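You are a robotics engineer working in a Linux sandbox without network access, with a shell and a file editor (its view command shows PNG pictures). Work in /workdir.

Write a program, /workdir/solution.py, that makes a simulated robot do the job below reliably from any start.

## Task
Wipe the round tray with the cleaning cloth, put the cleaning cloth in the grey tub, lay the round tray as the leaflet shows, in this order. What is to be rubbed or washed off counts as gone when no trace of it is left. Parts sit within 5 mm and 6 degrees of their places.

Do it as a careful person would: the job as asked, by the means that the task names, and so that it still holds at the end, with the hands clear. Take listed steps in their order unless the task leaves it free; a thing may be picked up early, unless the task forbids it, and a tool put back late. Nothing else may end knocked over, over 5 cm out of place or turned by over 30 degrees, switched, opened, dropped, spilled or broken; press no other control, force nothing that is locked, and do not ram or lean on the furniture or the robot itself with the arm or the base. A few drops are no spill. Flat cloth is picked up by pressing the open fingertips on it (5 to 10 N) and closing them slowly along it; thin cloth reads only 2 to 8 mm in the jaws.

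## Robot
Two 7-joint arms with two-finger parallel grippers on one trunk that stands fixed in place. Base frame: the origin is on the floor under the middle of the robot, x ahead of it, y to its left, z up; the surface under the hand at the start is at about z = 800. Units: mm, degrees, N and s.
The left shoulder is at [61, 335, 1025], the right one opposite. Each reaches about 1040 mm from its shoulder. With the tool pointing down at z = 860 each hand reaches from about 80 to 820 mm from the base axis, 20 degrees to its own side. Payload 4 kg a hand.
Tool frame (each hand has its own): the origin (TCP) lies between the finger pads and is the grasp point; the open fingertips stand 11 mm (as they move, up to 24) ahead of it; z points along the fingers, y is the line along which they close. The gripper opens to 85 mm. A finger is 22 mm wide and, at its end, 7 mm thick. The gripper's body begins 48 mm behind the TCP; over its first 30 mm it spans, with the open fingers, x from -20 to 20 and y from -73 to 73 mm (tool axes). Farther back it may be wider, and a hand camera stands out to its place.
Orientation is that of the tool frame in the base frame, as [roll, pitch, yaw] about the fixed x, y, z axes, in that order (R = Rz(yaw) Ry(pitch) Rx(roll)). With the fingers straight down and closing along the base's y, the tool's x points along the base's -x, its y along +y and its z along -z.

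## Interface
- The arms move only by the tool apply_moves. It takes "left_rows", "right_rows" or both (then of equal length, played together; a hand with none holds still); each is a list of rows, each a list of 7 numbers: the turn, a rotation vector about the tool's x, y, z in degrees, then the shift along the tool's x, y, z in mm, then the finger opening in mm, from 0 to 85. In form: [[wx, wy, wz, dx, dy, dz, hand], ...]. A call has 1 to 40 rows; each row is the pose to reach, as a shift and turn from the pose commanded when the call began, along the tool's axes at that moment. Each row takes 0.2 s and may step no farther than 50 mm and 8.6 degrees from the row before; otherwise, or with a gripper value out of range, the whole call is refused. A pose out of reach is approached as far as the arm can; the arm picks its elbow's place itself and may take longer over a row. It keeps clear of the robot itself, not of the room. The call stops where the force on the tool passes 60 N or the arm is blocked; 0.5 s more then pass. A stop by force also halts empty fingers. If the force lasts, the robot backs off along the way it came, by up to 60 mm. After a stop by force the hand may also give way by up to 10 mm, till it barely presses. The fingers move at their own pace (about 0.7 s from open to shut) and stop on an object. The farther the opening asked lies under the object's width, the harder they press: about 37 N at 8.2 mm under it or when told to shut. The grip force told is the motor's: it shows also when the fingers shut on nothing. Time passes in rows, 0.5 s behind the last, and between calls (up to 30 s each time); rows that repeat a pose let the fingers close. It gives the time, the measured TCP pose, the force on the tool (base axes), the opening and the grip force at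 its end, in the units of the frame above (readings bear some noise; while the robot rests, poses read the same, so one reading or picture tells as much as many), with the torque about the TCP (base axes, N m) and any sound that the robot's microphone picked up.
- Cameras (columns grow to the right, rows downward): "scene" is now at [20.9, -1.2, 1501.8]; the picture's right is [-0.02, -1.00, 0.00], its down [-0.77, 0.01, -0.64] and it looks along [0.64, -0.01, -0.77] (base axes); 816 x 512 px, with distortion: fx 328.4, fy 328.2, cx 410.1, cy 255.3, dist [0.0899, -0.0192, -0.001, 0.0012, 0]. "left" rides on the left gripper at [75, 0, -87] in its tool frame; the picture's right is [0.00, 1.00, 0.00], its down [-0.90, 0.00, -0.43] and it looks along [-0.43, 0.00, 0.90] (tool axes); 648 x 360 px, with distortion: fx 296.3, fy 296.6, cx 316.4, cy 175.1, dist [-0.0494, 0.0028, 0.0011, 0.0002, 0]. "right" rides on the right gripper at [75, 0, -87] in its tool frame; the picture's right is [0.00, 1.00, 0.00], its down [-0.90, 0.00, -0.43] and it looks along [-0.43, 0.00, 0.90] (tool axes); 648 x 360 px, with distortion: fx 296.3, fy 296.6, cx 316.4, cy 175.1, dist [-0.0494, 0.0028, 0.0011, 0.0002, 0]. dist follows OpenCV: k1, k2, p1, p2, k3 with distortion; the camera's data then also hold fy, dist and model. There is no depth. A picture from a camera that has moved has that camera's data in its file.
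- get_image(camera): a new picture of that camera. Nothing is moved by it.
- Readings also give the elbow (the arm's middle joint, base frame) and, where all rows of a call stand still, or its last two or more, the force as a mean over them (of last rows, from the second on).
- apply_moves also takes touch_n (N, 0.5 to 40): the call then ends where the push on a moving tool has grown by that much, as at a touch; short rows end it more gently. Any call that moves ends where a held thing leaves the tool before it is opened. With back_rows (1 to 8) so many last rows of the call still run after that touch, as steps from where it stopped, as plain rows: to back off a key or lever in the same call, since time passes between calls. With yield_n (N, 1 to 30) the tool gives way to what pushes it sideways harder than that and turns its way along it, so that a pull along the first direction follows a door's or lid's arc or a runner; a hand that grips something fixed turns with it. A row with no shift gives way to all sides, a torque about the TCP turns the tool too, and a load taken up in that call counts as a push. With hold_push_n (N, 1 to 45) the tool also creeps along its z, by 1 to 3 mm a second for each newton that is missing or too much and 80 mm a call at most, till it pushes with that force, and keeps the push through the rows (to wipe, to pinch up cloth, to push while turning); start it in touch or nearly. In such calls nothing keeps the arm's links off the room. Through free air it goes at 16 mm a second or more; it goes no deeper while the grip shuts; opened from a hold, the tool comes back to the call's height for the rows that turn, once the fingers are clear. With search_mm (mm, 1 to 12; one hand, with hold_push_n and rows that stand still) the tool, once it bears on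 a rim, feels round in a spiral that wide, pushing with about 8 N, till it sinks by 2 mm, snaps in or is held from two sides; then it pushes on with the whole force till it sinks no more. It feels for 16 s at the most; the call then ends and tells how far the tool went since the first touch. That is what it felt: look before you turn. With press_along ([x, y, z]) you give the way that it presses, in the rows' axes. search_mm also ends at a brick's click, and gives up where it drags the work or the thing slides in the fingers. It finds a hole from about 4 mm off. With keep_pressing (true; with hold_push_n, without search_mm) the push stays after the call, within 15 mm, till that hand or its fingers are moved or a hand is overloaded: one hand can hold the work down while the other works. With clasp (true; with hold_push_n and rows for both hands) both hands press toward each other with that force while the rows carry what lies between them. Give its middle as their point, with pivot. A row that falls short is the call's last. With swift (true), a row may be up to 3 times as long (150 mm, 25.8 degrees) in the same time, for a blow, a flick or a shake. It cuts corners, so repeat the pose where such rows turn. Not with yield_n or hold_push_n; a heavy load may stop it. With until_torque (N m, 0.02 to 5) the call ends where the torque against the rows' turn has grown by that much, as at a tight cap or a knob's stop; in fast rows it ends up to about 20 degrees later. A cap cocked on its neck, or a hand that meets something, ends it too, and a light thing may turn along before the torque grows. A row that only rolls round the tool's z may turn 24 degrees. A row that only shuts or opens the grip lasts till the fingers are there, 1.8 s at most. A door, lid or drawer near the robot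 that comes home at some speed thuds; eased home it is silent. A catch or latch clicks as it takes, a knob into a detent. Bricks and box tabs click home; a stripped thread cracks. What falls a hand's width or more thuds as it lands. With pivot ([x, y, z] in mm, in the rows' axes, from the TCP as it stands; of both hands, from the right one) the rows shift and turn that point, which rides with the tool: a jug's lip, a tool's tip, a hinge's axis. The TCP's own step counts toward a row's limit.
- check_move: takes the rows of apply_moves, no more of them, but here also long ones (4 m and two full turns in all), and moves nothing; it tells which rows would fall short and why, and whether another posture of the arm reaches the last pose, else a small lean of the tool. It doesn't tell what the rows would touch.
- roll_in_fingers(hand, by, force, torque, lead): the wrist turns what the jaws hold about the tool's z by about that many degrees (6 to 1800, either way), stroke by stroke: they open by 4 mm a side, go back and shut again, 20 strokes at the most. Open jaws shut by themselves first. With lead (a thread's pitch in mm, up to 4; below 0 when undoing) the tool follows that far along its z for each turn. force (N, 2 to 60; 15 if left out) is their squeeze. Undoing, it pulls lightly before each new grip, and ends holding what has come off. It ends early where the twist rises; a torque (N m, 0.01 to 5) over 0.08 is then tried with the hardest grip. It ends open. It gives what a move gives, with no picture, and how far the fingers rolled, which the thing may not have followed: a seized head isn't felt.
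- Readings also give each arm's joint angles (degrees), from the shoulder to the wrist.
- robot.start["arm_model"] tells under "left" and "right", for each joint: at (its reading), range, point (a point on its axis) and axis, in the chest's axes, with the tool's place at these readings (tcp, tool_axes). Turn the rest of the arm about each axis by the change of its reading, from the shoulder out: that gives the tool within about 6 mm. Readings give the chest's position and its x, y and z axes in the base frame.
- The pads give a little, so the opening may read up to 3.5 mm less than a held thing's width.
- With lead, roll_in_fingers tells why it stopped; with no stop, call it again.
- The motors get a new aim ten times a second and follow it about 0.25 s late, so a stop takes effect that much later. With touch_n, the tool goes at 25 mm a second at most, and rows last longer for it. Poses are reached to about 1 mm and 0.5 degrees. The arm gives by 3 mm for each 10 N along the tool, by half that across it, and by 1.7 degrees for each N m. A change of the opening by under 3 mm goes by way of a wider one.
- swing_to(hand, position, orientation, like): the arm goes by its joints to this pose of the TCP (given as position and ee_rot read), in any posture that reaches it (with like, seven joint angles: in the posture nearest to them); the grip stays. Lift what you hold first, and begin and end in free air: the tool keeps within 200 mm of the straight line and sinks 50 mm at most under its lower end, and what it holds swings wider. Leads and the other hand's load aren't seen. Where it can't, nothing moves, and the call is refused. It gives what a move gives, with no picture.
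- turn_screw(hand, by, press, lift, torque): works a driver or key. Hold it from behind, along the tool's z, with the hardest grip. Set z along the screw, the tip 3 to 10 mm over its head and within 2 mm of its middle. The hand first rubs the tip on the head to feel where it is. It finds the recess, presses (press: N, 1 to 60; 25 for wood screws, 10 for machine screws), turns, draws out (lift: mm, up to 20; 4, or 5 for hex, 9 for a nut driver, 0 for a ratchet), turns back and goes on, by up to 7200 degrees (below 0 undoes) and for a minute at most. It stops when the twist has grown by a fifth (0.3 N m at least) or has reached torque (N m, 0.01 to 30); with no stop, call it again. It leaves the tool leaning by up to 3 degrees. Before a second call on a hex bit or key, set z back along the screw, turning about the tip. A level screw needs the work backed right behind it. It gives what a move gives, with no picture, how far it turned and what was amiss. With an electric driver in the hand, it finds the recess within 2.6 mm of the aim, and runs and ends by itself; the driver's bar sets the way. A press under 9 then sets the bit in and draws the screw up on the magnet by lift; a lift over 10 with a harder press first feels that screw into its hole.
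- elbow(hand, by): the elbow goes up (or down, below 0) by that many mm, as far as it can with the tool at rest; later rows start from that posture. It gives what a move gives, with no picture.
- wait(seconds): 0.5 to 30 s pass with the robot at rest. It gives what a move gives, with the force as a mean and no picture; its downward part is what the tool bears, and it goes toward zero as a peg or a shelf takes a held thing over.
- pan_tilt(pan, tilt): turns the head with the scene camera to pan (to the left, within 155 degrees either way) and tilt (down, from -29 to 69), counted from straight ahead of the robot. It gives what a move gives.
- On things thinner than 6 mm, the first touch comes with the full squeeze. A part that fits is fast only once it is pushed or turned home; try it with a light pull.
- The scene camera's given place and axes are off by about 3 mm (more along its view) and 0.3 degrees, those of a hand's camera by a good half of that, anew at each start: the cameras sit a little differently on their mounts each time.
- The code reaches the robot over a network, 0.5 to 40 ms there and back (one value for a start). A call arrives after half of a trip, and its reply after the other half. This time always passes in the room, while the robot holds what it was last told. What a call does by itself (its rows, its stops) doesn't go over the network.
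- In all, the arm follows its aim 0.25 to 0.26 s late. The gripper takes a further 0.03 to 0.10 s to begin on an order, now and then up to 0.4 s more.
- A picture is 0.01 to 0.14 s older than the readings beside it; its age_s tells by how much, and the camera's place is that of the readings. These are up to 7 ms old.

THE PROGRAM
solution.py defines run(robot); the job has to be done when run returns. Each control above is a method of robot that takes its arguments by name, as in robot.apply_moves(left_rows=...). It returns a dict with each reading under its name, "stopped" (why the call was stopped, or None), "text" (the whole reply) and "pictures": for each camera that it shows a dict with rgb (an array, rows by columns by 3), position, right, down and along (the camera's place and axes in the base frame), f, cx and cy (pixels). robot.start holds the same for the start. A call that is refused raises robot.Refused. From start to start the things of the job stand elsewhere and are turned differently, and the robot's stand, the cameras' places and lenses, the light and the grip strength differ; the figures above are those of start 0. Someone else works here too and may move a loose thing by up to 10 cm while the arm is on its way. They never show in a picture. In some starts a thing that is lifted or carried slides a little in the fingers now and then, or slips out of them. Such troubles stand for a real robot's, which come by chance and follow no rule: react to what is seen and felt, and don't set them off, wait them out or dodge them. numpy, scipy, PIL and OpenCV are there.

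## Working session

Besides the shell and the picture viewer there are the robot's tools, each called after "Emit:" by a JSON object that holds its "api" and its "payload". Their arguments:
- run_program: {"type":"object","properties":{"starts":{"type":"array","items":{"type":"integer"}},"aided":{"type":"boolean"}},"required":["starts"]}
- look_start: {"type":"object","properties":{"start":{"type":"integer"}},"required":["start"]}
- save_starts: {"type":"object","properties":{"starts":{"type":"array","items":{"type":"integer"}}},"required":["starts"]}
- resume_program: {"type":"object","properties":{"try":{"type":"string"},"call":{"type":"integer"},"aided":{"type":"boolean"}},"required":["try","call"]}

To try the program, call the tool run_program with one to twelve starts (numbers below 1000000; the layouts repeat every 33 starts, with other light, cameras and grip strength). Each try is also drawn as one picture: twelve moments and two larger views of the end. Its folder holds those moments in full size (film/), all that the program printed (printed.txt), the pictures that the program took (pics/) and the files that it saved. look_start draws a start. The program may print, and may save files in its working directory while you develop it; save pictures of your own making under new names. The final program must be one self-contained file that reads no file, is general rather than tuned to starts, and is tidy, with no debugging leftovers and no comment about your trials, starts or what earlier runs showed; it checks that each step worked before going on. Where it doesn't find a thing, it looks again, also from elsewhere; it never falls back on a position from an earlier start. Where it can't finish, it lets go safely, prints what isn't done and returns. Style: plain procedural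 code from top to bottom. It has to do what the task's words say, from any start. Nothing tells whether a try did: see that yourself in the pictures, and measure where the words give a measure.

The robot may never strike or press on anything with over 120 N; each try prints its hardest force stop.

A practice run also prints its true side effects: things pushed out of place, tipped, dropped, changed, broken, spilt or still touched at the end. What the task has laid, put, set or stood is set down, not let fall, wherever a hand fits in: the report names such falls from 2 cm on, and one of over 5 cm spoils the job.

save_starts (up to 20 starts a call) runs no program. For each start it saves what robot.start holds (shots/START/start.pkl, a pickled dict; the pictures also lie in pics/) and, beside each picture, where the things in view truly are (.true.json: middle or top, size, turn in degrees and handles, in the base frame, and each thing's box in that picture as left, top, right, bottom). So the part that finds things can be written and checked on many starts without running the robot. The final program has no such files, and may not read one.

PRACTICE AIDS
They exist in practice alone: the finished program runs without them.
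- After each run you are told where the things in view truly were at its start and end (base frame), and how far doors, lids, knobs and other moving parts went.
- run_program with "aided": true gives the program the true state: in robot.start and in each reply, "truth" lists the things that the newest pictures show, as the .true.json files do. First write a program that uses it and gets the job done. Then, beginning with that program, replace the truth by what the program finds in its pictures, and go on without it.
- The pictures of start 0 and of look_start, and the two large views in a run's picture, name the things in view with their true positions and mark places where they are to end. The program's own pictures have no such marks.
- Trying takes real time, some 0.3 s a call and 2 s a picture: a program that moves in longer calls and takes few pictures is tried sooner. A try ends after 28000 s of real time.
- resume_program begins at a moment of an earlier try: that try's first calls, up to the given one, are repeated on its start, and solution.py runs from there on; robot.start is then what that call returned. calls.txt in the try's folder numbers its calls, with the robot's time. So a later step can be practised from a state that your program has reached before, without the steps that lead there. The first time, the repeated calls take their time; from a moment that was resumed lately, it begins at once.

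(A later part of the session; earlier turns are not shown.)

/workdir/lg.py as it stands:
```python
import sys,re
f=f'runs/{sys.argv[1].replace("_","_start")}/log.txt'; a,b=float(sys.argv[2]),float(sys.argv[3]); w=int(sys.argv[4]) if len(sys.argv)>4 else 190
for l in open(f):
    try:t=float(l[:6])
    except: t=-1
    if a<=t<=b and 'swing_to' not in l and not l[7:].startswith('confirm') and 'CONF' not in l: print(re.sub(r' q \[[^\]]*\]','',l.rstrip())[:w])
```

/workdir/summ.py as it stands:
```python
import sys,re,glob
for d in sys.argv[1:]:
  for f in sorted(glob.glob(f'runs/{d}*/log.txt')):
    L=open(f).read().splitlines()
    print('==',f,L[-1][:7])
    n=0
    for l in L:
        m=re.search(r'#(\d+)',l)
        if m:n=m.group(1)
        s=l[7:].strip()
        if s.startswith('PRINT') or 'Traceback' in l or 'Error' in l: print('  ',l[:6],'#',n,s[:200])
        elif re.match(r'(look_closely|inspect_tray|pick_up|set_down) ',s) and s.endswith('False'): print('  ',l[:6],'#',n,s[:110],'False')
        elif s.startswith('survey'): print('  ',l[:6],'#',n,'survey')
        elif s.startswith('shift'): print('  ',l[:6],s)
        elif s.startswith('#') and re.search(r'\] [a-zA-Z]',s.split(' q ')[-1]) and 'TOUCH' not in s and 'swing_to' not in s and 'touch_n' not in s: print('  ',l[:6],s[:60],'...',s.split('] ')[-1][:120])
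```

Emit:
{"api": "run_program", "payload": {"starts": [677,678,680,682,683,684,685,686,687,689,691,692], "aided": true}}

```text
start 677: the program ran to its end; ended at 666 s after 376 calls; force stops 0; side effects: none; picture: runs/028_start677/film.png
truly, at the start (base frame, mm): cleaning cloth middle [686.0, -46.0, 818.0]; round tray middle [692.0, -45.0, 815.0], turned -90.0 degrees; cloth tub top [365.0, -91.0, 804.0], turned -87.0 degrees; coaster middle [339.0, 180.0, 810.0], turned -90.0 degrees; tooth beaker middle [347.0, 267.0, 848.0], turned 105.0 degrees; coaster middle [329.0, 80.0, 810.0], turned 16.0 degrees; tooth beaker middle [452.0, 95.0, 848.0], turned 41.0 degrees; oblong soap dish middle [339.0, 355.0, 810.0], turned -90.0 degrees; wrapped soap middle [522.0, 247.0, 811.0], turned 152.0 degrees; cotton pad jar middle [377.0, 509.0, 830.0], turned -44.0 degrees; jar lid middle [435.0, 307.0, 819.0], turned -115.0 degrees; grey tub middle [365.0, -91.0, 827.0], turned -87.0 degrees; steel service tray middle [385.0, 225.0, 807.0], turned -90.0 degrees; towel ring middle [210.0, -100.0, 670.0], turned to 0.0 degrees (shut 0.0, open 100.0)
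truly, at the end (base frame, mm): cleaning cloth middle [365.0, -92.0, 817.0]; round tray middle [692.0, -45.0, 815.0], turned -90.0 degrees; cloth tub top [365.0, -91.0, 804.0], turned -87.0 degrees; coaster middle [743.0, -91.0, 811.0], turned -126.0 degrees; tooth beaker middle [743.0, -91.0, 854.0], turned 69.0 degrees; coaster middle [743.0, 1.0, 811.0], turned 7.0 degrees; tooth beaker middle [742.0, 1.0, 854.0], turned 41.0 degrees; oblong soap dish middle [642.0, -5.0, 811.0], turned -90.0 degrees; wrapped soap middle [643.0, -4.0, 821.0], turned -90.0 degrees; cotton pad jar middle [642.0, -101.0, 835.0], turned -163.0 degrees; jar lid middle [642.0, -101.0, 873.0], turned -139.0 degrees
truly, parts that move: towel ring turns from 0 (shut) to 100 (open) degrees: 0 at the start, 0 to 0 on the way, 0 at the end; amenity box lid turns from 0 (shut) to 100 (open) degrees: -0 at the start, -0 to -0 on the way, -0 at the end; right cupboard door turns from 0 (shut) to 100 (open) degrees: 0 at the start, 0 to 0 on the way, 0 at the end; basin stopper slides from 0 (shut) to 13 (open) mm: 13 at the start, 13 to 13 on the way, 13 at the end; top drawer slides from 0 (shut) to 380 (open) mm: 0 at the start, 0 to 0 on the way, 0 at the end

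start 678: the program ran to its end; ended at 483 s after 281 calls; force stops 0; side effects: none; picture: runs/028_start678/film.png
truly, at the start (base frame, mm): cleaning cloth middle [686.0, -96.0, 818.0]; round tray middle [692.0, -95.0, 815.0], turned -90.0 degrees; cloth tub top [421.0, -156.0, 804.0], turned -100.0 degrees; coaster middle [339.0, 130.0, 810.0], turned -90.0 degrees; tooth beaker middle [431.0, 130.0, 848.0], turned -90.0 degrees; coaster middle [525.0, 150.0, 806.0], turned 17.0 degrees; tooth beaker middle [402.0, 18.0, 848.0], turned 50.0 degrees; oblong soap dish middle [328.0, 424.0, 806.0], turned -175.0 degrees; wrapped soap middle [339.0, 213.0, 815.0], turned -90.0 degrees; cotton pad jar middle [378.0, 307.0, 834.0], turned -66.0 degrees; jar lid middle [528.0, 289.0, 815.0], turned -149.0 degrees; grey tub middle [421.0, -156.0, 827.0], turned -100.0 degrees; steel service tray middle [385.0, 175.0, 807.0], turned -90.0 degrees
truly, at the end (base frame, mm): cleaning cloth middle [423.0, -159.0, 817.0]; round tray middle [692.0, -95.0, 815.0], turned -90.0 degrees; cloth tub top [421.0, -156.0, 804.0], turned -100.0 degrees; coaster middle [743.0, -140.0, 811.0], turned -150.0 degrees; tooth beaker middle [744.0, -139.0, 854.0], turned -125.0 degrees; coaster middle [743.0, -47.0, 811.0], turned 106.0 degrees; tooth beaker middle [742.0, -47.0, 854.0], turned 50.0 degrees; oblong soap dish middle [642.0, -54.0, 811.0], turned 90.0 degrees; wrapped soap middle [642.0, -54.0, 821.0], turned -90.0 degrees; cotton pad jar middle [641.0, -150.0, 835.0], turned -138.0 degrees; jar lid middle [641.0, -149.0, 873.0], turned -172.0 degrees; grey tub middle [421.0, -156.0, 827.0], turned -100.0 degrees; squeegee middle [603.0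, 818.0, 812.0], turned 90.0 degrees
truly, parts that move: amenity box lid turns from 0 (shut) to 100 (open) degrees: -0 at the start, -0 to -0 on the way, -0 at the end; towel ring turns from 0 (shut) to 100 (open) degrees: 0 at the start, 0 to 0 on the way, 0 at the end; basin stopper slides from 0 (shut) to 13 (open) mm: 13 at the start, 13 to 13 on the way, 13 at the end; right cupboard door turns from 0 (shut) to 100 (open) degrees: 0 at the start, 0 to 0 on the way, 0 at the end; top drawer slides from 0 (shut) to 380 (open) mm: 0 at the start, 0 to 0 on the way, 0 at the end; left cupboard door turns from 0 (shut) to 100 (open) degrees: 0 at the start, 0 to 0 on the way, 0 at the end

start 680: the program ran to its end; ended at 484 s after 290 calls; force stops 0; side effects: none; picture: runs/028_start680/film.png
truly, at the start (base frame, mm): cleaning cloth middle [686.0, -145.0, 818.0]; round tray middle [692.0, -145.0, 815.0], turned -90.0 degrees; cloth tub top [409.0, -191.0, 804.0], turned -88.0 degrees; coaster middle [437.0, 77.0, 810.0], turned -169.0 degrees; tooth beaker middle [518.0, 70.0, 844.0], turned 90.0 degrees; coaster middle [321.0, 25.0, 810.0], turned 132.0 degrees; tooth beaker middle [447.0, -9.0, 848.0], turned 81.0 degrees; oblong soap dish middle [339.0, 255.0, 810.0], turned -90.0 degrees; wrapped soap middle [343.0, 132.0, 815.0], turned 45.0 degrees; cotton pad jar middle [514.0, 181.0, 830.0], turned -36.0 degrees; jar lid middle [412.0, 273.0, 819.0], turned 75.0 degrees; steel service tray middle [385.0, 125.0, 807.0], turned -90.0 degrees; grey tub middle [409.0, -191.0, 827.0], turned -88.0 degrees
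truly, at the end (base frame, mm): cleaning cloth middle [409.0, -195.0, 817.0]; round tray middle [692.0, -145.0, 815.0], turned -90.0 degrees; cloth tub top [409.0, -191.0, 804.0], turned -88.0 degrees; coaster middle [742.0, -98.0, 811.0], turned -85.0 degrees; tooth beaker middle [742.0, -98.0, 854.0], turned 101.0 degrees; coaster middle [742.0, -192.0, 811.0], turned 108.0 degrees; tooth beaker middle [743.0, -192.0, 854.0], turned 45.0 degrees; oblong soap dish middle [642.0, -104.0, 811.0], turned -90.0 degrees; wrapped soap middle [641.0, -106.0, 821.0], turned -90.0 degrees; cotton pad jar middle [643.0, -200.0, 835.0], turned -72.0 degrees; jar lid middle [642.0, -201.0, 873.0], turned 2.0 degrees; grey tub middle [409.0, -191.0, 827.0], turned -88.0 degrees; squeegee middle [603.0, 768.0, 812.0], turned 90.0 degrees
truly, parts that move: amenity box lid turns from 0 (shut) to 100 (open) degrees: -0 at the start, -0 to -0 on the way, -0 at the end; towel ring turns from 0 (shut) to 100 (open) degrees: 0 at the start, 0 to 0 on the way, 0 at the end; basin stopper slides from 0 (shut) to 13 (open) mm: 13 at the start, 13 to 13 on the way, 13 at the end; right cupboard door turns from 0 (shut) to 100 (open) degrees: 0 at the start, 0 to 0 on the way, 0 at the end

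start 682: the program ran to its end; ended at 446 s after 269 calls; force stops 0; side effects: none; picture: runs/028_start682/film.png
truly, at the start (base frame, mm): cleaning cloth middle [736.0, -196.0, 818.0]; round tray middle [742.0, -195.0, 815.0], turned -90.0 degrees; cloth tub top [470.0, -265.0, 804.0], turned -83.0 degrees; coaster middle [383.0, 9.0, 810.0], turned -90.0 degrees; tooth beaker middle [475.0, 9.0, 848.0], turned -90.0 degrees; coaster middle [383.0, -81.0, 810.0], turned -90.0 degrees; tooth beaker middle [475.0, -81.0, 848.0], turned -90.0 degrees; oblong soap dish middle [384.0, 184.0, 810.0], turned -90.0 degrees; wrapped soap middle [474.0, 110.0, 815.0], turned 21.0 degrees; cotton pad jar middle [577.0, 218.0, 830.0], turned 70.0 degrees; jar lid middle [572.0, 23.0, 815.0], turned -87.0 degrees; grey tub middle [470.0, -265.0, 827.0], turned -83.0 degrees; steel service tray middle [430.0, 54.0, 807.0], turned -90.0 degrees; towel ring middle [260.0, -250.0, 670.0], turned to 0.0 degrees (shut 0.0, open 100.0)
truly, at the end (base frame, mm): cleaning cloth middle [471.0, -263.0, 816.0]; round tray middle [742.0, -195.0, 815.0], turned -90.0 degrees; cloth tub top [470.0, -265.0, 804.0], turned -83.0 degrees; coaster middle [793.0, -148.0, 811.0], turned -60.0 degrees; tooth beaker middle [793.0, -243.0, 854.0], turned -138.0 degrees; coaster middle [793.0, -241.0, 811.0], turned -58.0 degrees; tooth beaker middle [793.0, -149.0, 854.0], turned -138.0 degrees; oblong soap dish middle [692.0, -156.0, 811.0], turned -90.0 degrees; wrapped soap middle [692.0, -155.0, 821.0], turned -90.0 degrees; cotton pad jar middle [692.0, -247.0, 835.0], turned 59.0 degrees; jar lid middle [691.0, -247.0, 873.0], turned -72.0 degrees; grey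 tub middle [470.0, -265.0, 827.0], turned -83.0 degrees; squeegee middle [653.0, 718.0, 812.0], turned 90.0 degrees
truly, parts that move: towel ring turns from 0 (shut) to 100 (open) degrees: 0 at the start, 0 to 0 on the way, 0 at the end; amenity box lid turns from 0 (shut) to 100 (open) degrees: -0 at the start, -0 to -0 on the way, -0 at the end; basin stopper slides from 0 (shut) to 13 (open) mm: 13 at the start, 13 to 13 on the way, 13 at the end; right cupboard door turns from 0 (shut) to 100 (open) degrees: 0 at the start, 0 to 0 on the way, 0 at the end

start 683: the program ran to its end; ended at 460 s after 270 calls; force stops 0; side effects: none; picture: runs/028_start683/film.png
truly, at the start (base frame, mm): cleaning cloth middle [686.0, -146.0, 818.0]; round tray middle [692.0, -145.0, 815.0], turned -90.0 degrees; cloth tub top [390.0, -201.0, 804.0], turned -105.0 degrees; coaster middle [339.0, 80.0, 810.0], turned -90.0 degrees; tooth beaker middle [519.0, 164.0, 844.0], turned -159.0 degrees; coaster middle [339.0, -10.0, 810.0], turned -90.0 degrees; tooth beaker middle [431.0, -10.0, 848.0], turned -90.0 degrees; oblong soap dish middle [408.0, 261.0, 810.0], turned -160.0 degrees; wrapped soap middle [339.0, 163.0, 815.0], turned -90.0 degrees; cotton pad jar middle [514.0, 242.0, 830.0], turned 92.0 degrees; jar lid middle [424.0, 116.0, 819.0], turned 47.0 degrees; grey tub middle [390.0, -201.0, 827.0], turned -105.0 degrees; steel service tray middle [385.0, 125.0, 807.0], turned -90.0 degrees
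truly, at the end (base frame, mm): cleaning cloth middle [391.0, -206.0, 817.0]; round tray middle [692.0, -145.0, 815.0], turned -90.0 degrees; cloth tub top [390.0, -201.0, 804.0], turned -105.0 degrees; coaster middle [742.0, -98.0, 811.0], turned -67.0 degrees; tooth beaker middle [743.0, -96.0, 854.0], turned -158.0 degrees; coaster middle [742.0, -190.0, 811.0], turned -162.0 degrees; tooth beaker middle [743.0, -189.0, 854.0], turned -114.0 degrees; oblong soap dish middle [642.0, -103.0, 811.0], turned -90.0 degrees; wrapped soap middle [643.0, -102.0, 821.0], turned -90.0 degrees; cotton pad jar middle [644.0, -199.0, 835.0], turned 32.0 degrees; jar lid middle [643.0, -199.0, 873.0], turned 35.0 degrees; grey tub middle [390.0, -201.0, 827.0], turned -105.0 degrees; squeegee middle [603.0, 768.0, 812.0], turned 90.0 degrees
truly, parts that move: amenity box lid turns from 0 (shut) to 100 (open) degrees: -0 at the start, -0 to -0 on the way, -0 at the end; towel ring turns from 0 (shut) to 100 (open) degrees: 0 at the start, 0 to 0 on the way, 0 at the end; basin stopper slides from 0 (shut) to 13 (open) mm: 13 at the start, 13 to 13 on the way, 13 at the end; right cupboard door turns from 0 (shut) to 100 (open) degrees: 0 at the start, 0 to 0 on the way, 0 at the end

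start 684: the program ran to its end; ended at 418 s after 244 calls; force stops 0; side effects: none; picture: runs/028_start684/film.png
truly, at the start (base frame, mm): cleaning cloth middle [686.0, -246.0, 818.0]; round tray middle [692.0, -245.0, 815.0], turned -90.0 degrees; cloth tub top [397.0, -301.0, 804.0], turned -94.0 degrees; coaster middle [339.0, -20.0, 810.0], turned -90.0 degrees; tooth beaker middle [455.0, -124.0, 848.0], turned 39.0 degrees; coaster middle [339.0, -110.0, 810.0], turned -90.0 degrees; tooth beaker middle [515.0, 72.0, 844.0], turned 149.0 degrees; oblong soap dish middle [339.0, 155.0, 810.0], turned -90.0 degrees; wrapped soap middle [339.0, 63.0, 815.0], turned -90.0 degrees; cotton pad jar middle [366.0, 296.0, 830.0], turned -16.0 degrees; jar lid middle [530.0, -30.0, 815.0], turned -175.0 degrees; grey tub middle [397.0, -301.0, 827.0], turned -94.0 degrees; steel service tray middle [385.0, 25.0, 807.0], turned -90.0 degrees
truly, at the end (base frame, mm): cleaning cloth middle [399.0, -303.0, 817.0]; round tray middle [692.0, -245.0, 815.0], turned -90.0 degrees; cloth tub top [397.0, -301.0, 804.0], turned -94.0 degrees; coaster middle [743.0, -199.0, 811.0], turned -66.0 degrees; tooth beaker middle [743.0, -292.0, 854.0], turned 3.0 degrees; coaster middle [742.0, -291.0, 811.0], turned 139.0 degrees; tooth beaker middle [743.0, -199.0, 854.0], turned 113.0 degrees; oblong soap dish middle [643.0, -204.0, 811.0], turned -89.0 degrees; wrapped soap middle [642.0, -204.0, 821.0], turned -89.0 degrees; cotton pad jar middle [642.0, -300.0, 835.0], turned -76.0 degrees; jar lid middle [642.0, -301.0, 873.0], turned 137.0 degrees; grey tub middle [397.0, -301.0, 827.0], turned -94.0 degrees; squeegee middle [603.0,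 668.0, 812.0], turned 90.0 degrees
truly, parts that move: amenity box lid turns from 0 (shut) to 100 (open) degrees: -0 at the start, -0 to -0 on the way, -0 at the end; towel ring turns from 0 (shut) to 100 (open) degrees: 0 at the start, 0 to 0 on the way, 0 at the end; top drawer slides from 0 (shut) to 380 (open) mm: 0 at the start, 0 to 0 on the way, 0 at the end; right cupboard door turns from 0 (shut) to 100 (open) degrees: 0 at the start, 0 to 0 on the way, 0 at the end; basin stopper slides from 0 (shut) to 13 (open) mm: 13 at the start, 13 to 13 on the way, 13 at the end

start 685: the program ran to its end; ended at 582 s after 337 calls; force stops 0; side effects: none; picture: runs/028_start685/film.png
truly, at the start (base frame, mm): cleaning cloth middle [686.0, -196.0, 818.0]; round tray middle [692.0, -195.0, 815.0], turned -90.0 degrees; cloth tub top [432.0, -273.0, 804.0], turned -94.0 degrees; coaster middle [339.0, 30.0, 810.0], turned -90.0 degrees; tooth beaker middle [521.0, 167.0, 844.0], turned -83.0 degrees; coaster middle [339.0, -60.0, 810.0], turned -90.0 degrees; tooth beaker middle [440.0, -32.0, 848.0], turned -131.0 degrees; oblong soap dish middle [339.0, 205.0, 810.0], turned -90.0 degrees; wrapped soap middle [339.0, 113.0, 815.0], turned -90.0 degrees; cotton pad jar middle [515.0, 363.0, 830.0], turned -170.0 degrees; jar lid middle [431.0, 201.0, 819.0], turned -107.0 degrees; grey tub middle [432.0, -273.0, 827.0], turned -94.0 degrees; steel service tray middle [385.0, 75.0, 807.0], turned -90.0 degrees
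truly, at the end (base frame, mm): cleaning cloth middle [434.0, -277.0, 817.0]; round tray middle [692.0, -195.0, 815.0], turned -90.0 degrees; cloth tub top [432.0, -273.0, 804.0], turned -94.0 degrees; coaster middle [742.0, -149.0, 811.0], turned -66.0 degrees; tooth beaker middle [742.0, -150.0, 854.0], turned -70.0 degrees; coaster middle [743.0, -241.0, 811.0], turned 162.0 degrees; tooth beaker middle [743.0, -241.0, 854.0], turned -165.0 degrees; oblong soap dish middle [642.0, -155.0, 811.0], turned -90.0 degrees; wrapped soap middle [642.0, -154.0, 821.0], turned -91.0 degrees; cotton pad jar middle [642.0, -248.0, 835.0], turned 142.0 degrees; jar lid middle [642.0, -248.0, 873.0], turned -120.0 degrees; grey tub middle [432.0, -273.0, 827.0], turned -94.0 degrees; squeegee middle [603.0, 718.0, 812.0], turned 90.0 degrees; sponge middle [690.0, 640.0, 816.0]
truly, parts that move: amenity box lid turns from 0 (shut) to 100 (open) degrees: -0 at the start, -0 to -0 on the way, -0 at the end; towel ring turns from 0 (shut) to 100 (open) degrees: 0 at the start, 0 to 0 on the way, 0 at the end; top drawer slides from 0 (shut) to 380 (open) mm: 0 at the start, 0 to 0 on the way, 0 at the end; basin stopper slides from 0 (shut) to 13 (open) mm: 13 at the start, 13 to 13 on the way, 13 at the end

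start 686: the program ran to its end; ended at 416 s after 239 calls; force stops 0; side effects: none; picture: runs/028_start686/film.png
truly, at the start (base frame, mm): cleaning cloth middle [686.0, -146.0, 818.0]; round tray middle [692.0, -145.0, 815.0], turned -90.0 degrees; cloth tub top [420.0, -209.0, 804.0], turned -83.0 degrees; coaster middle [518.0, 280.0, 806.0], turned -171.0 degrees; tooth beaker middle [334.0, 95.0, 848.0], turned 103.0 degrees; coaster middle [339.0, -10.0, 810.0], turned -90.0 degrees; tooth beaker middle [431.0, -10.0, 848.0], turned -90.0 degrees; oblong soap dish middle [339.0, 255.0, 810.0], turned -90.0 degrees; wrapped soap middle [411.0, 184.0, 815.0], turned -85.0 degrees; cotton pad jar middle [431.0, 255.0, 834.0], turned -90.0 degrees; jar lid middle [524.0, 56.0, 815.0], turned 109.0 degrees; grey tub middle [420.0, -209.0, 827.0], turned -83.0 degrees; steel service tray middle [385.0, 125.0, 807.0], turned -90.0 degrees
truly, at the end (base frame, mm): cleaning cloth middle [423.0, -210.0, 817.0]; round tray middle [692.0, -145.0, 815.0], turned -90.0 degrees; cloth tub top [420.0, -209.0, 804.0], turned -83.0 degrees; coaster middle [742.0, -99.0, 811.0], turned -123.0 degrees; tooth beaker middle [743.0, -190.0, 854.0], turned 55.0 degrees; coaster middle [743.0, -190.0, 811.0], turned -162.0 degrees; tooth beaker middle [743.0, -99.0, 854.0], turned -78.0 degrees; oblong soap dish middle [643.0, -104.0, 811.0], turned -90.0 degrees; wrapped soap middle [642.0, -104.0, 821.0], turned -90.0 degrees; cotton pad jar middle [642.0, -199.0, 835.0], turned -126.0 degrees; jar lid middle [641.0, -199.0, 873.0], turned 120.0 degrees; grey tub middle [420.0, -209.0, 827.0], turned -83.0 degrees; squeegee middle [603.0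, 768.0, 812.0], turned 90.0 degrees
truly, parts that move: amenity box lid turns from 0 (shut) to 100 (open) degrees: -0 at the start, -0 to -0 on the way, -0 at the end; towel ring turns from 0 (shut) to 100 (open) degrees: 0 at the start, 0 to 0 on the way, 0 at the end; basin stopper slides from 0 (shut) to 13 (open) mm: 13 at the start, 13 to 13 on the way, 13 at the end

start 687: the program ran to its end; ended at 486 s after 298 calls; force stops 0; side effects: none; picture: runs/028_start687/film.png
truly, at the start (base frame, mm): cleaning cloth middle [686.0, -146.0, 818.0]; round tray middle [692.0, -145.0, 815.0], turned -90.0 degrees; cloth tub top [409.0, -208.0, 804.0], turned -87.0 degrees; coaster middle [524.0, 88.0, 806.0], turned -15.0 degrees; tooth beaker middle [512.0, 288.0, 844.0], turned 136.0 degrees; coaster middle [524.0, 199.0, 806.0], turned -10.0 degrees; tooth beaker middle [381.0, 49.0, 848.0], turned 170.0 degrees; oblong soap dish middle [339.0, 255.0, 810.0], turned -90.0 degrees; wrapped soap middle [339.0, 163.0, 815.0], turned -90.0 degrees; cotton pad jar middle [501.0, 426.0, 830.0], turned -91.0 degrees; jar lid middle [409.0, 142.0, 819.0], turned -170.0 degrees; grey tub middle [409.0, -208.0, 827.0], turned -87.0 degrees; steel service tray middle [385.0, 125.0, 807.0], turned -90.0 degrees
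truly, at the end (base frame, mm): cleaning cloth middle [412.0, -210.0, 817.0]; round tray middle [692.0, -145.0, 815.0], turned -90.0 degrees; cloth tub top [409.0, -208.0, 804.0], turned -87.0 degrees; coaster middle [741.0, -190.0, 811.0], turned -39.0 degrees; tooth beaker middle [743.0, -98.0, 854.0], turned 136.0 degrees; coaster middle [743.0, -98.0, 811.0], turned 25.0 degrees; tooth beaker middle [741.0, -191.0, 854.0], turned 135.0 degrees; oblong soap dish middle [642.0, -104.0, 811.0], turned -90.0 degrees; wrapped soap middle [643.0, -103.0, 821.0], turned -91.0 degrees; cotton pad jar middle [641.0, -199.0, 835.0], turned -175.0 degrees; jar lid middle [640.0, -198.0, 873.0], turned 166.0 degrees; grey tub middle [409.0, -208.0, 827.0], turned -87.0 degrees; squeegee middle [603.0, 768.0, 812.0], turned 90.0 degrees
truly, parts that move: amenity box lid turns from 0 (shut) to 100 (open) degrees: -0 at the start, -0 to -0 on the way, -0 at the end; towel ring turns from 0 (shut) to 100 (open) degrees: 0 at the start, 0 to 0 on the way, 0 at the end; basin stopper slides from 0 (shut) to 13 (open) mm: 13 at the start, 13 to 13 on the way, 13 at the end

start 689: the program ran to its end; ended at 477 s after 275 calls; force stops 0; side effects: none; picture: runs/028_start689/film.png
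truly, at the start (base frame, mm): cleaning cloth middle [736.0, -196.0, 818.0]; round tray middle [742.0, -195.0, 815.0], turned -90.0 degrees; cloth tub top [422.0, -243.0, 804.0], turned -98.0 degrees; coaster middle [389.0, 30.0, 810.0], turned -90.0 degrees; tooth beaker middle [481.0, 30.0, 848.0], turned -90.0 degrees; coaster middle [389.0, -60.0, 810.0], turned -90.0 degrees; tooth beaker middle [484.0, -79.0, 848.0], turned 97.0 degrees; oblong soap dish middle [433.0, 366.0, 806.0], turned -171.0 degrees; wrapped soap middle [399.0, 158.0, 815.0], turned 92.0 degrees; cotton pad jar middle [569.0, 184.0, 830.0], turned 155.0 degrees; jar lid middle [481.0, 115.0, 819.0], turned -90.0 degrees; grey tub middle [422.0, -243.0, 827.0], turned -98.0 degrees; steel service tray middle [435.0, 75.0, 807.0], turned -90.0 degrees; towel ring middle [260.0, -250.0, 670.0], turned to 0.0 degrees (shut 0.0, open 100.0)
truly, at the end (base frame, mm): cleaning cloth middle [425.0, -243.0, 817.0]; round tray middle [742.0, -195.0, 815.0], turned -90.0 degrees; cloth tub top [422.0, -243.0, 804.0], turned -98.0 degrees; coaster middle [792.0, -239.0, 811.0], turned -78.0 degrees; tooth beaker middle [795.0, -150.0, 854.0], turned -91.0 degrees; coaster middle [794.0, -149.0, 811.0], turned -6.0 degrees; tooth beaker middle [792.0, -239.0, 854.0], turned 62.0 degrees; oblong soap dish middle [693.0, -155.0, 811.0], turned 90.0 degrees; wrapped soap middle [693.0, -154.0, 821.0], turned -90.0 degrees; cotton pad jar middle [692.0, -249.0, 835.0], turned 119.0 degrees; jar lid middle [692.0, -249.0, 873.0], turned -126.0 degrees; grey tub middle [422.0, -243.0, 827.0], turned -98.0 degrees; squeegee middle [653.0, 718.0, 812.0], turned 90.0 degrees
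truly, parts that move: towel ring turns from 0 (shut) to 100 (open) degrees: 0 at the start, 0 to 0 on the way, 0 at the end; amenity box lid turns from 0 (shut) to 100 (open) degrees: -0 at the start, -0 to -0 on the way, -0 at the end; basin stopper slides from 0 (shut) to 13 (open) mm: 13 at the start, 13 to 13 on the way, 13 at the end; right cupboard door turns from 0 (shut) to 100 (open) degrees: 0 at the start, 0 to 0 on the way, 0 at the end; top drawer slides from 0 (shut) to 380 (open) mm: 0 at the start, 0 to 0 on the way, 0 at the end

start 691: the program ran to its end; ended at 517 s after 300 calls; force stops 0; side effects: none; picture: runs/028_start691/film.png
truly, at the start (base frame, mm): cleaning cloth middle [686.0, -46.0, 818.0]; round tray middle [692.0, -45.0, 815.0], turned -90.0 degrees; cloth tub top [396.0, -98.0, 804.0], turned -78.0 degrees; coaster middle [339.0, 180.0, 810.0], turned -90.0 degrees; tooth beaker middle [528.0, 414.0, 844.0], turned 47.0 degrees; coaster middle [339.0, 90.0, 810.0], turned -90.0 degrees; tooth beaker middle [431.0, 90.0, 848.0], turned -90.0 degrees; oblong soap dish middle [339.0, 355.0, 810.0], turned -90.0 degrees; wrapped soap middle [421.0, 249.0, 815.0], turned -99.0 degrees; cotton pad jar middle [339.0, 498.0, 830.0], turned -10.0 degrees; jar lid middle [524.0, 194.0, 815.0], turned 17.0 degrees; grey tub middle [396.0, -98.0, 827.0], turned -78.0 degrees; steel service tray middle [385.0, 225.0, 807.0], turned -90.0 degrees
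truly, at the end (base frame, mm): cleaning cloth middle [398.0, -100.0, 817.0]; round tray middle [692.0, -45.0, 815.0], turned -90.0 degrees; cloth tub top [396.0, -98.0, 804.0], turned -78.0 degrees; coaster middle [742.0, -90.0, 811.0], turned 114.0 degrees; tooth beaker middle [741.0, 2.0, 854.0], turned -17.0 degrees; coaster middle [741.0, 2.0, 811.0], turned -11.0 degrees; tooth beaker middle [742.0, -90.0, 854.0], turned -114.0 degrees; oblong soap dish middle [642.0, -5.0, 811.0], turned -90.0 degrees; wrapped soap middle [641.0, -3.0, 821.0], turned -89.0 degrees; cotton pad jar middle [642.0, -99.0, 835.0], turned -17.0 degrees; jar lid middle [641.0, -98.0, 873.0], turned 30.0 degrees
truly, parts that move: amenity box lid turns from 0 (shut) to 100 (open) degrees: -0 at the start, -0 to -0 on the way, -0 at the end; towel ring turns from 0 (shut) to 100 (open) degrees: 0 at the start, 0 to 0 on the way, 0 at the end; right cupboard door turns from 0 (shut) to 100 (open) degrees: 0 at the start, 0 to 0 on the way, 0 at the end; basin stopper slides from 0 (shut) to 13 (open) mm: 13 at the start, 13 to 13 on the way, 13 at the end; top drawer slides from 0 (shut) to 380 (open) mm: 0 at the start, 0 to 0 on the way, 0 at the end

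start 692: the program ran to its end; ended at 514 s after 289 calls; force stops 0; side effects: none; picture: runs/028_start692/film.png
truly, at the start (base frame, mm): cleaning cloth middle [686.0, -96.0, 818.0]; round tray middle [692.0, -95.0, 815.0], turned -90.0 degrees; cloth tub top [374.0, -147.0, 804.0], turned -82.0 degrees; coaster middle [339.0, 130.0, 810.0], turned -90.0 degrees; tooth beaker middle [522.0, 221.0, 844.0], turned -117.0 degrees; coaster middle [321.0, 31.0, 810.0], turned 164.0 degrees; tooth beaker middle [431.0, 40.0, 848.0], turned -90.0 degrees; oblong soap dish middle [339.0, 305.0, 810.0], turned -90.0 degrees; wrapped soap middle [527.0, 125.0, 811.0], turned -142.0 degrees; cotton pad jar middle [450.0, 398.0, 830.0], turned -159.0 degrees; jar lid middle [436.0, 187.0, 819.0], turned -79.0 degrees; grey tub middle [374.0, -147.0, 827.0], turned -82.0 degrees; steel service tray middle [385.0, 175.0, 807.0], turned -90.0 degrees
truly, at the end (base frame, mm): cleaning cloth middle [376.0, -149.0, 817.0]; round tray middle [692.0, -95.0, 815.0], turned -90.0 degrees; cloth tub top [374.0, -147.0, 804.0], turned -82.0 degrees; coaster middle [743.0, -141.0, 811.0], turned -138.0 degrees; tooth beaker middle [742.0, -49.0, 854.0], turned -105.0 degrees; coaster middle [742.0, -49.0, 811.0], turned -135.0 degrees; tooth beaker middle [743.0, -139.0, 854.0], turned -125.0 degrees; oblong soap dish middle [643.0, -54.0, 811.0], turned -90.0 degrees; wrapped soap middle [643.0, -53.0, 821.0], turned -90.0 degrees; cotton pad jar middle [643.0, -150.0, 835.0], turned 140.0 degrees; jar lid middle [643.0, -150.0, 873.0], turned -79.0 degrees; grey tub middle [374.0, -147.0, 827.0], turned -82.0 degrees; squeegee middle [603.0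, 818.0, 812.0], turned 90.0 degrees
truly, parts that move: amenity box lid turns from 0 (shut) to 100 (open) degrees: -0 at the start, -0 to -0 on the way, -0 at the end; towel ring turns from 0 (shut) to 100 (open) degrees: 0 at the start, 0 to 0 on the way, 0 at the end; top drawer slides from 0 (shut) to 380 (open) mm: 0 at the start, 0 to 0 on the way, 0 at the end; right cupboard door turns from 0 (shut) to 100 (open) degrees: 0 at the start, 0 to 0 on the way, 0 at the end; basin stopper slides from 0 (shut) to 13 (open) mm: 13 at the start, 13 to 13 on the way, 13 at the end
```

```bash
cd /workdir; rm -rf src_v9; cp -r src src_v9; python summ.py 028 2>&1 | grep -v "shift" | cut -c1-170 | tail -52; grep -h "shift" runs/028_*/log.txt | cut -c16-40 | tr '\n' ' '; echo; grep -h LEAN runs/028_*/log.txt runs/027_*/log.txt | grep -v "lid" | cut -c1-150
```

```text
== runs/028_start677/log.txt  666.1 
     31.9 # 16 survey
    327.9 # 182 survey
== runs/028_start678/log.txt  482.7 
     32.1 # 16 survey
== runs/028_start680/log.txt  484.0 
     34.2 # 16 survey
    405.7 # 237 pick_up <plan right <soap [342.3 132.  804. ] y45.2 s0.81>->[ 641.6 -104.6  810. ] w40 take[342.3 132.  837.5  False
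    437.3 # 263 survey
== runs/028_start682/log.txt  446.4 
     30.9 # 16 survey
== runs/028_start683/log.txt  459.7 
     32.1 # 16 survey
== runs/028_start684/log.txt  417.9 
     28.1 # 16 survey
== runs/028_start685/log.txt  582.3 
     56.4 # 29 survey
    212.0 # 108 survey
== runs/028_start686/log.txt  415.5 
     30.8 # 16 survey
== runs/028_start687/log.txt  485.9 
     30.0 # 16 survey
== runs/028_start689/log.txt  476.9 
     30.1 # 16 survey
== runs/028_start691/log.txt  517.2 
     32.8 # 16 survey
== runs/028_start692/log.txt  514.0 
     60.0 # 29 survey
[ 1.4 -3.  -2. ] [1.5 0.3 1.7] [-2.5  0.9 -0.2] [ 1.2  1.3 -1. ] [-1.4  0.4  1.1] [-1.3  0.2  2.2] [ 1.7 -0.6 -2.1] [-2.4 -1.5 -2.4] [-0.8 -0.8  1.4] [ 0.3  1.1 -0.9] [ 0.8 -0.2 -0.5] [ 0.8  0.3 -0.2] [-1.   1.6 -0.9] [-1.8 -1.  -1.6] [-1.4  0.8 -1.1] [ 0.3 -1.7 -1.8] [-1.5 -0.2 -0.3] [-1.6 -1.3  1.2] 
 413.1   LEAN <beaker [402.9  17.2 804. ] y0.0 s0.66> beaker err [ 0.9 -0.8  0. ] tilt 0 True
 183.5   LEAN <coaster [320.7  25.  804. ] y0.0 s0.84> coaster err [-0.3 -0.  -0.4] tilt 0 True
 415.7   LEAN <soap [345.4  75.6 804. ] y-136.6 s0.60> soap err [-0.6 -0.4  0. ] tilt 0 dyaw -179.6 True
 321.5   LEAN <beaker [ 455.8 -126.1  804. ] y0.0 s0.60> beaker err [ 0.8 -2.1  0. ] tilt 0 True
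 414.2   LEAN <beaker [513.4 288.9 800. ] y0.0 s0.49> beaker err [1.4 0.9 0. ] tilt 0 True
 378.3   LEAN <beaker [486.2 -79.1 804. ] y0.0 s0.70> beaker err [ 2.2 -0.1  0. ] tilt 0 True
 304.2   LEAN <coaster [320.7  31.  804. ] y0.0 s0.61> coaster err [-0.3 -0.  -0.4] tilt 0 True
 271.3   LEAN <dish [569.7 145.  800. ] y-102.8 s0.68> dish err [-1.3  0.   0.4] tilt 0 dyaw -179.8 True
 147.7   LEAN <jar [448.  297.3 804. ] y0.0 s0.91> jar err [-0.  -1.7  0. ] tilt 0 True
 277.4   LEAN <dish [472.8 156.2 804. ] y-176.3 s0.71> dish err [-2.2  0.2  0.4] tilt 0 dyaw 179.7 True
 368.1   LEAN <beaker [512.3 168.3 800. ] y0.0 s0.51> beaker err [2.3 1.3 0. ] tilt 0 True
 420.2   LEAN <soap [414.1 225.5 804. ] y-93.3 s0.57> soap err [0.1 0.5 0. ] tilt 0 dyaw -0.3 True
 438.7   LEAN <beaker [431.3 -10.2 804. ] y-0.0 s0.78> beaker err [ 0.3 -0.2  0. ] tilt 0 True
 486.3   LEAN <beaker [394.6 334.5 800. ] y0.0 s0.61> beaker err [ 0.6 -0.5  0. ] tilt 0 True
 287.2   LEAN <coaster [450.5  -3.3 804. ] y0.0 s0.48> coaster err [ 0.5 -0.3 -0.4] tilt 0 True
 305.6   LEAN <coaster [450.6  -3.4 804. ] y-0.0 s0.69> coaster err [ 0.6 -0.4 -0.4] tilt 0 True
 342.1   LEAN <coaster [450.5  -3.5 804. ] y0.0 s0.53> coaster err [ 0.5 -0.5 -0.4] tilt 0 True
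 435.5   LEAN <beaker [433.2  81.5 804. ] y-0.0 s0.84> beaker err [ 2.2 -0.5  0. ] tilt 0 True
 525.0   LEAN <beaker [523.6  91.2 800. ] y0.0 s0.86> beaker err [ 0.6 -0.8  0. ] tilt 0 True
 425.1   LEAN <soap [368.  184.2 804. ] y-1.1 s0.83> soap err [-1.  -0.8  0. ] tilt 0 dyaw 179.9 True
 235.5   LEAN <dish [417.  399.3 804. ] y-89.0 s0.89> dish err [-1.  -0.7  0.4] tilt 0 dyaw -0.0 True
 439.4   LEAN <beaker [561.  163.8 800. ] y0.0 s0.52> beaker err [1.  0.8 0. ] tilt 0 True
 479.4   LEAN <soap [358.7  84.6 805.1] y-93.8 s0.50 lean[4.1 5.9] UPSET> soap err [-0.2 -0.2  1. ] tilt 0 dyaw 0.2 True
```

```bash
cd /workdir; python lg.py 027_672 278 362 170 | grep -v "CONF\|TRUTH" | head -70
```

```text
 278.6   #144 r n4 [ 506.3  -74.  1041.7] w 85.2 f [ 0.2  0.1 -0.3]
 282.1   #146 pic right
 282.1 all_there . => True
 284.6   #147 r n7 [406.3 -45.1 939.7] w 85.2 f [-0.8  1.1 -0.4]
 284.6   #148 pic right
 285.9   #149 r n3 [ 408.1 -113.1  940.4] w 85.2 f [0.  0.  0.4]
 285.9   #150 pic right
 287.2   #151 r n4 [334.7 -27.1 939.6] w 85.2 f [-0.3 -0.7  0. ]
 287.2   #152 pic right
 287.2   LEAN <coaster [450.5  -3.3 804. ] y0.0 s0.48> coaster err [ 0.5 -0.3 -0.4] tilt 0 True
 287.2 measure_freely right <coaster [450.5  -3.3 804. ] y0.0 s0.48> . => True
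 287.2 look_closely <coaster [450.5  -3.3 804. ] y0.0 s0.48> => True
 287.2 all_there . => True
 292.2   #153 r n5 [443.5  -7.7 942.3] w 69.2 f [-1.1  0.   0. ]
 296.0   #154 r n2 touch_n=4 [444.5  -8.7 859.1] w 69.2 f [ 0.5 -0.3 -0.4]
 296.0   #155 pic right
 296.0 all_there . => False
 296.0 pick_up <plan right <coaster [450.4  -3.7 804. ] y0.0 s0.48>->[742.4 -99.4 805. ] w62.6 take[442.9  -8.8 827.2  36.   30. ] put[ 736.1 -106.4  828.2   48.    30. ]
 296.0 put_back right => None
 297.3   #156 r n3 [444.6  -8.6 859.6] w 69.2 f [-1.  -0.7  0.3]
 298.4   #157 r n3 [443.7  -9.2 900.3] w 69.2 f [ 0.3 -0.2 -0.8]
 299.1   #158 r n1 [443.8  -9.4 939.9] w 69.2 f [ 0.5 -0.1  1. ]
 300.3   #159 r n3 [398.6 -48.4 982. ] w 85.0 f [ 0.3 -0.4 -0.3]
 300.3   #160 pic right
 303.0   #161 r n2 [403.1 -43.7 939.4] w 85.0 f [-0.1 -0.1 -0.6]
 303.0   #162 pic right
 304.2   #163 r n3 [ 408.8 -113.8  941.9] w 85.0 f [0.4 0.1 0.9]
 304.2   #164 pic right
 305.6   #165 r n4 [333.4 -26.7 941.6] w 85.0 f [ 0.   0.4 -0.5]
 305.6   #166 pic right
 305.6   LEAN <coaster [450.6  -3.4 804. ] y-0.0 s0.69> coaster err [ 0.6 -0.4 -0.4] tilt 0 True
 305.6 measure_freely right <coaster [450.6  -3.4 804. ] y-0.0 s0.69> . => True
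 305.6 look_closely <coaster [450.6  -3.4 804. ] y-0.0 s0.69> => True
 305.6 find_again right <coaster [450.6  -3.4 804. ] y-0.0 s0.69> [444.5  -8.7 800. ] => True
 310.8   #167 r n9 [ 635.7 -162.  1028.2] w 85.0 f [-0.5  0.1 -0.5]
 310.8   #168 pic right
 310.8 follow <tray [ 692.4 -145.4  800. ] y-0.0 s0.97 lean[-0. -0.]> . => <tray [ 692.6 -145.7  800. ] y-0.0 s0.98 lean[ 0. -0.]>
 310.8 inspect_tray . => True
 310.8 transfer <plan right <coaster [450.6  -3.4 804. ] y-0.0 s0.69>->[742.4 -99.4 805. ] w62.6 take[445.  -10.3 827.2  36.   30. ] put[ 736.1 -106.4  828.2   48.    30.
 312.2   #169 l n1 [ 355.7  570.6 1093.6] w 85.0 f [-0.4 -0.4 -0.6]
 314.7   #171 r n3 [ 584.4 -254.9 1040.6] w 85.0 f [ 0.7  0.7 -0.3]
 317.0   #173 pic scene
 317.8   #174 l n1 [ 327.2  610.5 1119.8] w 85.0 f [ 0.4  0.4 -0.2]
 319.0   #176 pic left
 320.4   #177 r n4 [ 425.5 -311.9 1078.5] w 85.0 f [-0.1  0.2 -0.2]
 324.4   #179 pic right
 327.1   #180 r n10 [ 635.5 -161.9 1028.4] w 85.0 f [ 0.8 -0.3 -0.3]
 327.1   #181 pic right
 327.1 survey => None
 327.1   SURVEY <dish [ 641.8 -105.5  805. ] y-89.5 s0.80> <jar [ 642.7 -201.1  805. ] y-90.0 s0.80> <coaster [ 743.1 -192.   805. ] y-90.0 s0.63> <lid [432.9 165.1 804. 
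 327.1 plan_next [<coaster [742.4 -99.4 805. ] y-90.0>] [<lid [432.9 165.1 804. ] y0.0 s0.87> <soap [501.9 423.1 800. ] y-126.4 s0.74> <beaker [431.4  79.6 804. ] y0.0 s0
 333.8   #182 r n3 [ 540.5  -97.8 1040. ] w 85.0 f [ 0.   0.  -0.3]
 337.4   #184 pic right
 337.4 all_there . => True
 339.4   #185 r n7 [406.2 -42.8 941. ] w 85.0 f [ 0.2 -0.4 -0.1]
 339.4   #186 pic right
 340.7   #187 r n3 [ 409.1 -113.3  939.3] w 85.0 f [0.3 0.3 0.3]
 340.7   #188 pic right
 342.1   #189 r n4 [335.1 -26.5 941.2] w 85.0 f [ 0.3 -0.4  0. ]
 342.1   #190 pic right
 342.1   LEAN <coaster [450.5  -3.5 804. ] y0.0 s0.53> coaster err [ 0.5 -0.5 -0.4] tilt 0 True
 342.1 measure_freely right <coaster [450.5  -3.5 804. ] y0.0 s0.53> . => True
 342.1 look_closely <coaster [450.5  -3.5 804. ] y0.0 s0.53> => True
 342.1 all_there . => True
 346.9   #191 r n5 [442.3 -10.1 939.1] w 69.1 f [ 1.  -0.3 -0.3]
 350.5   #192 r n2 touch_n=4 [444.1  -9.5 861.6] w 69.1 f [0.9 0.1 0.8]
 350.5   #193 pic right
 350.5 all_there . => True
 351.9   #194 r n1 touch_n=4 [443.5  -9.2 843.8] w 69.1 f [-0.7  0.6  0.6]
 353.1   #195 r n1 touch_n=4 [442.9  -9.6 827.7] w 69.1 f [-0.1  0.  -0.2]
```

```bash
cd /workdir; ./build.sh; wc solution.py; awk 'length>120' solution.py | wc -l; python -m pyflakes solution.py; diff -r src src_v9 && echo same; cat build.sh
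```

```text
1407 solution.py
 1407  8833 67906 solution.py
0
same
#!/bin/bash
cd /workdir; cat src/[a-g]_*.py > solution.py
if [ "$1" = dev ]; then echo '_WRAP="confirm follow look_closely measure_tray inspect_tray survey calibrate find_cloth cloth_points plan_pinch tray_is_clean plan_next pick_up held_part set_down put_back measure_freely find_again all_there transfer"' >> solution.py; cat src/z_dev.py >> solution.py; [ -n "$2" ] && cat $2 >> solution.py; fi
python -c "import ast;ast.parse(open('solution.py').read())" && wc -l solution.py
python3.13: No module named pyflakes
```

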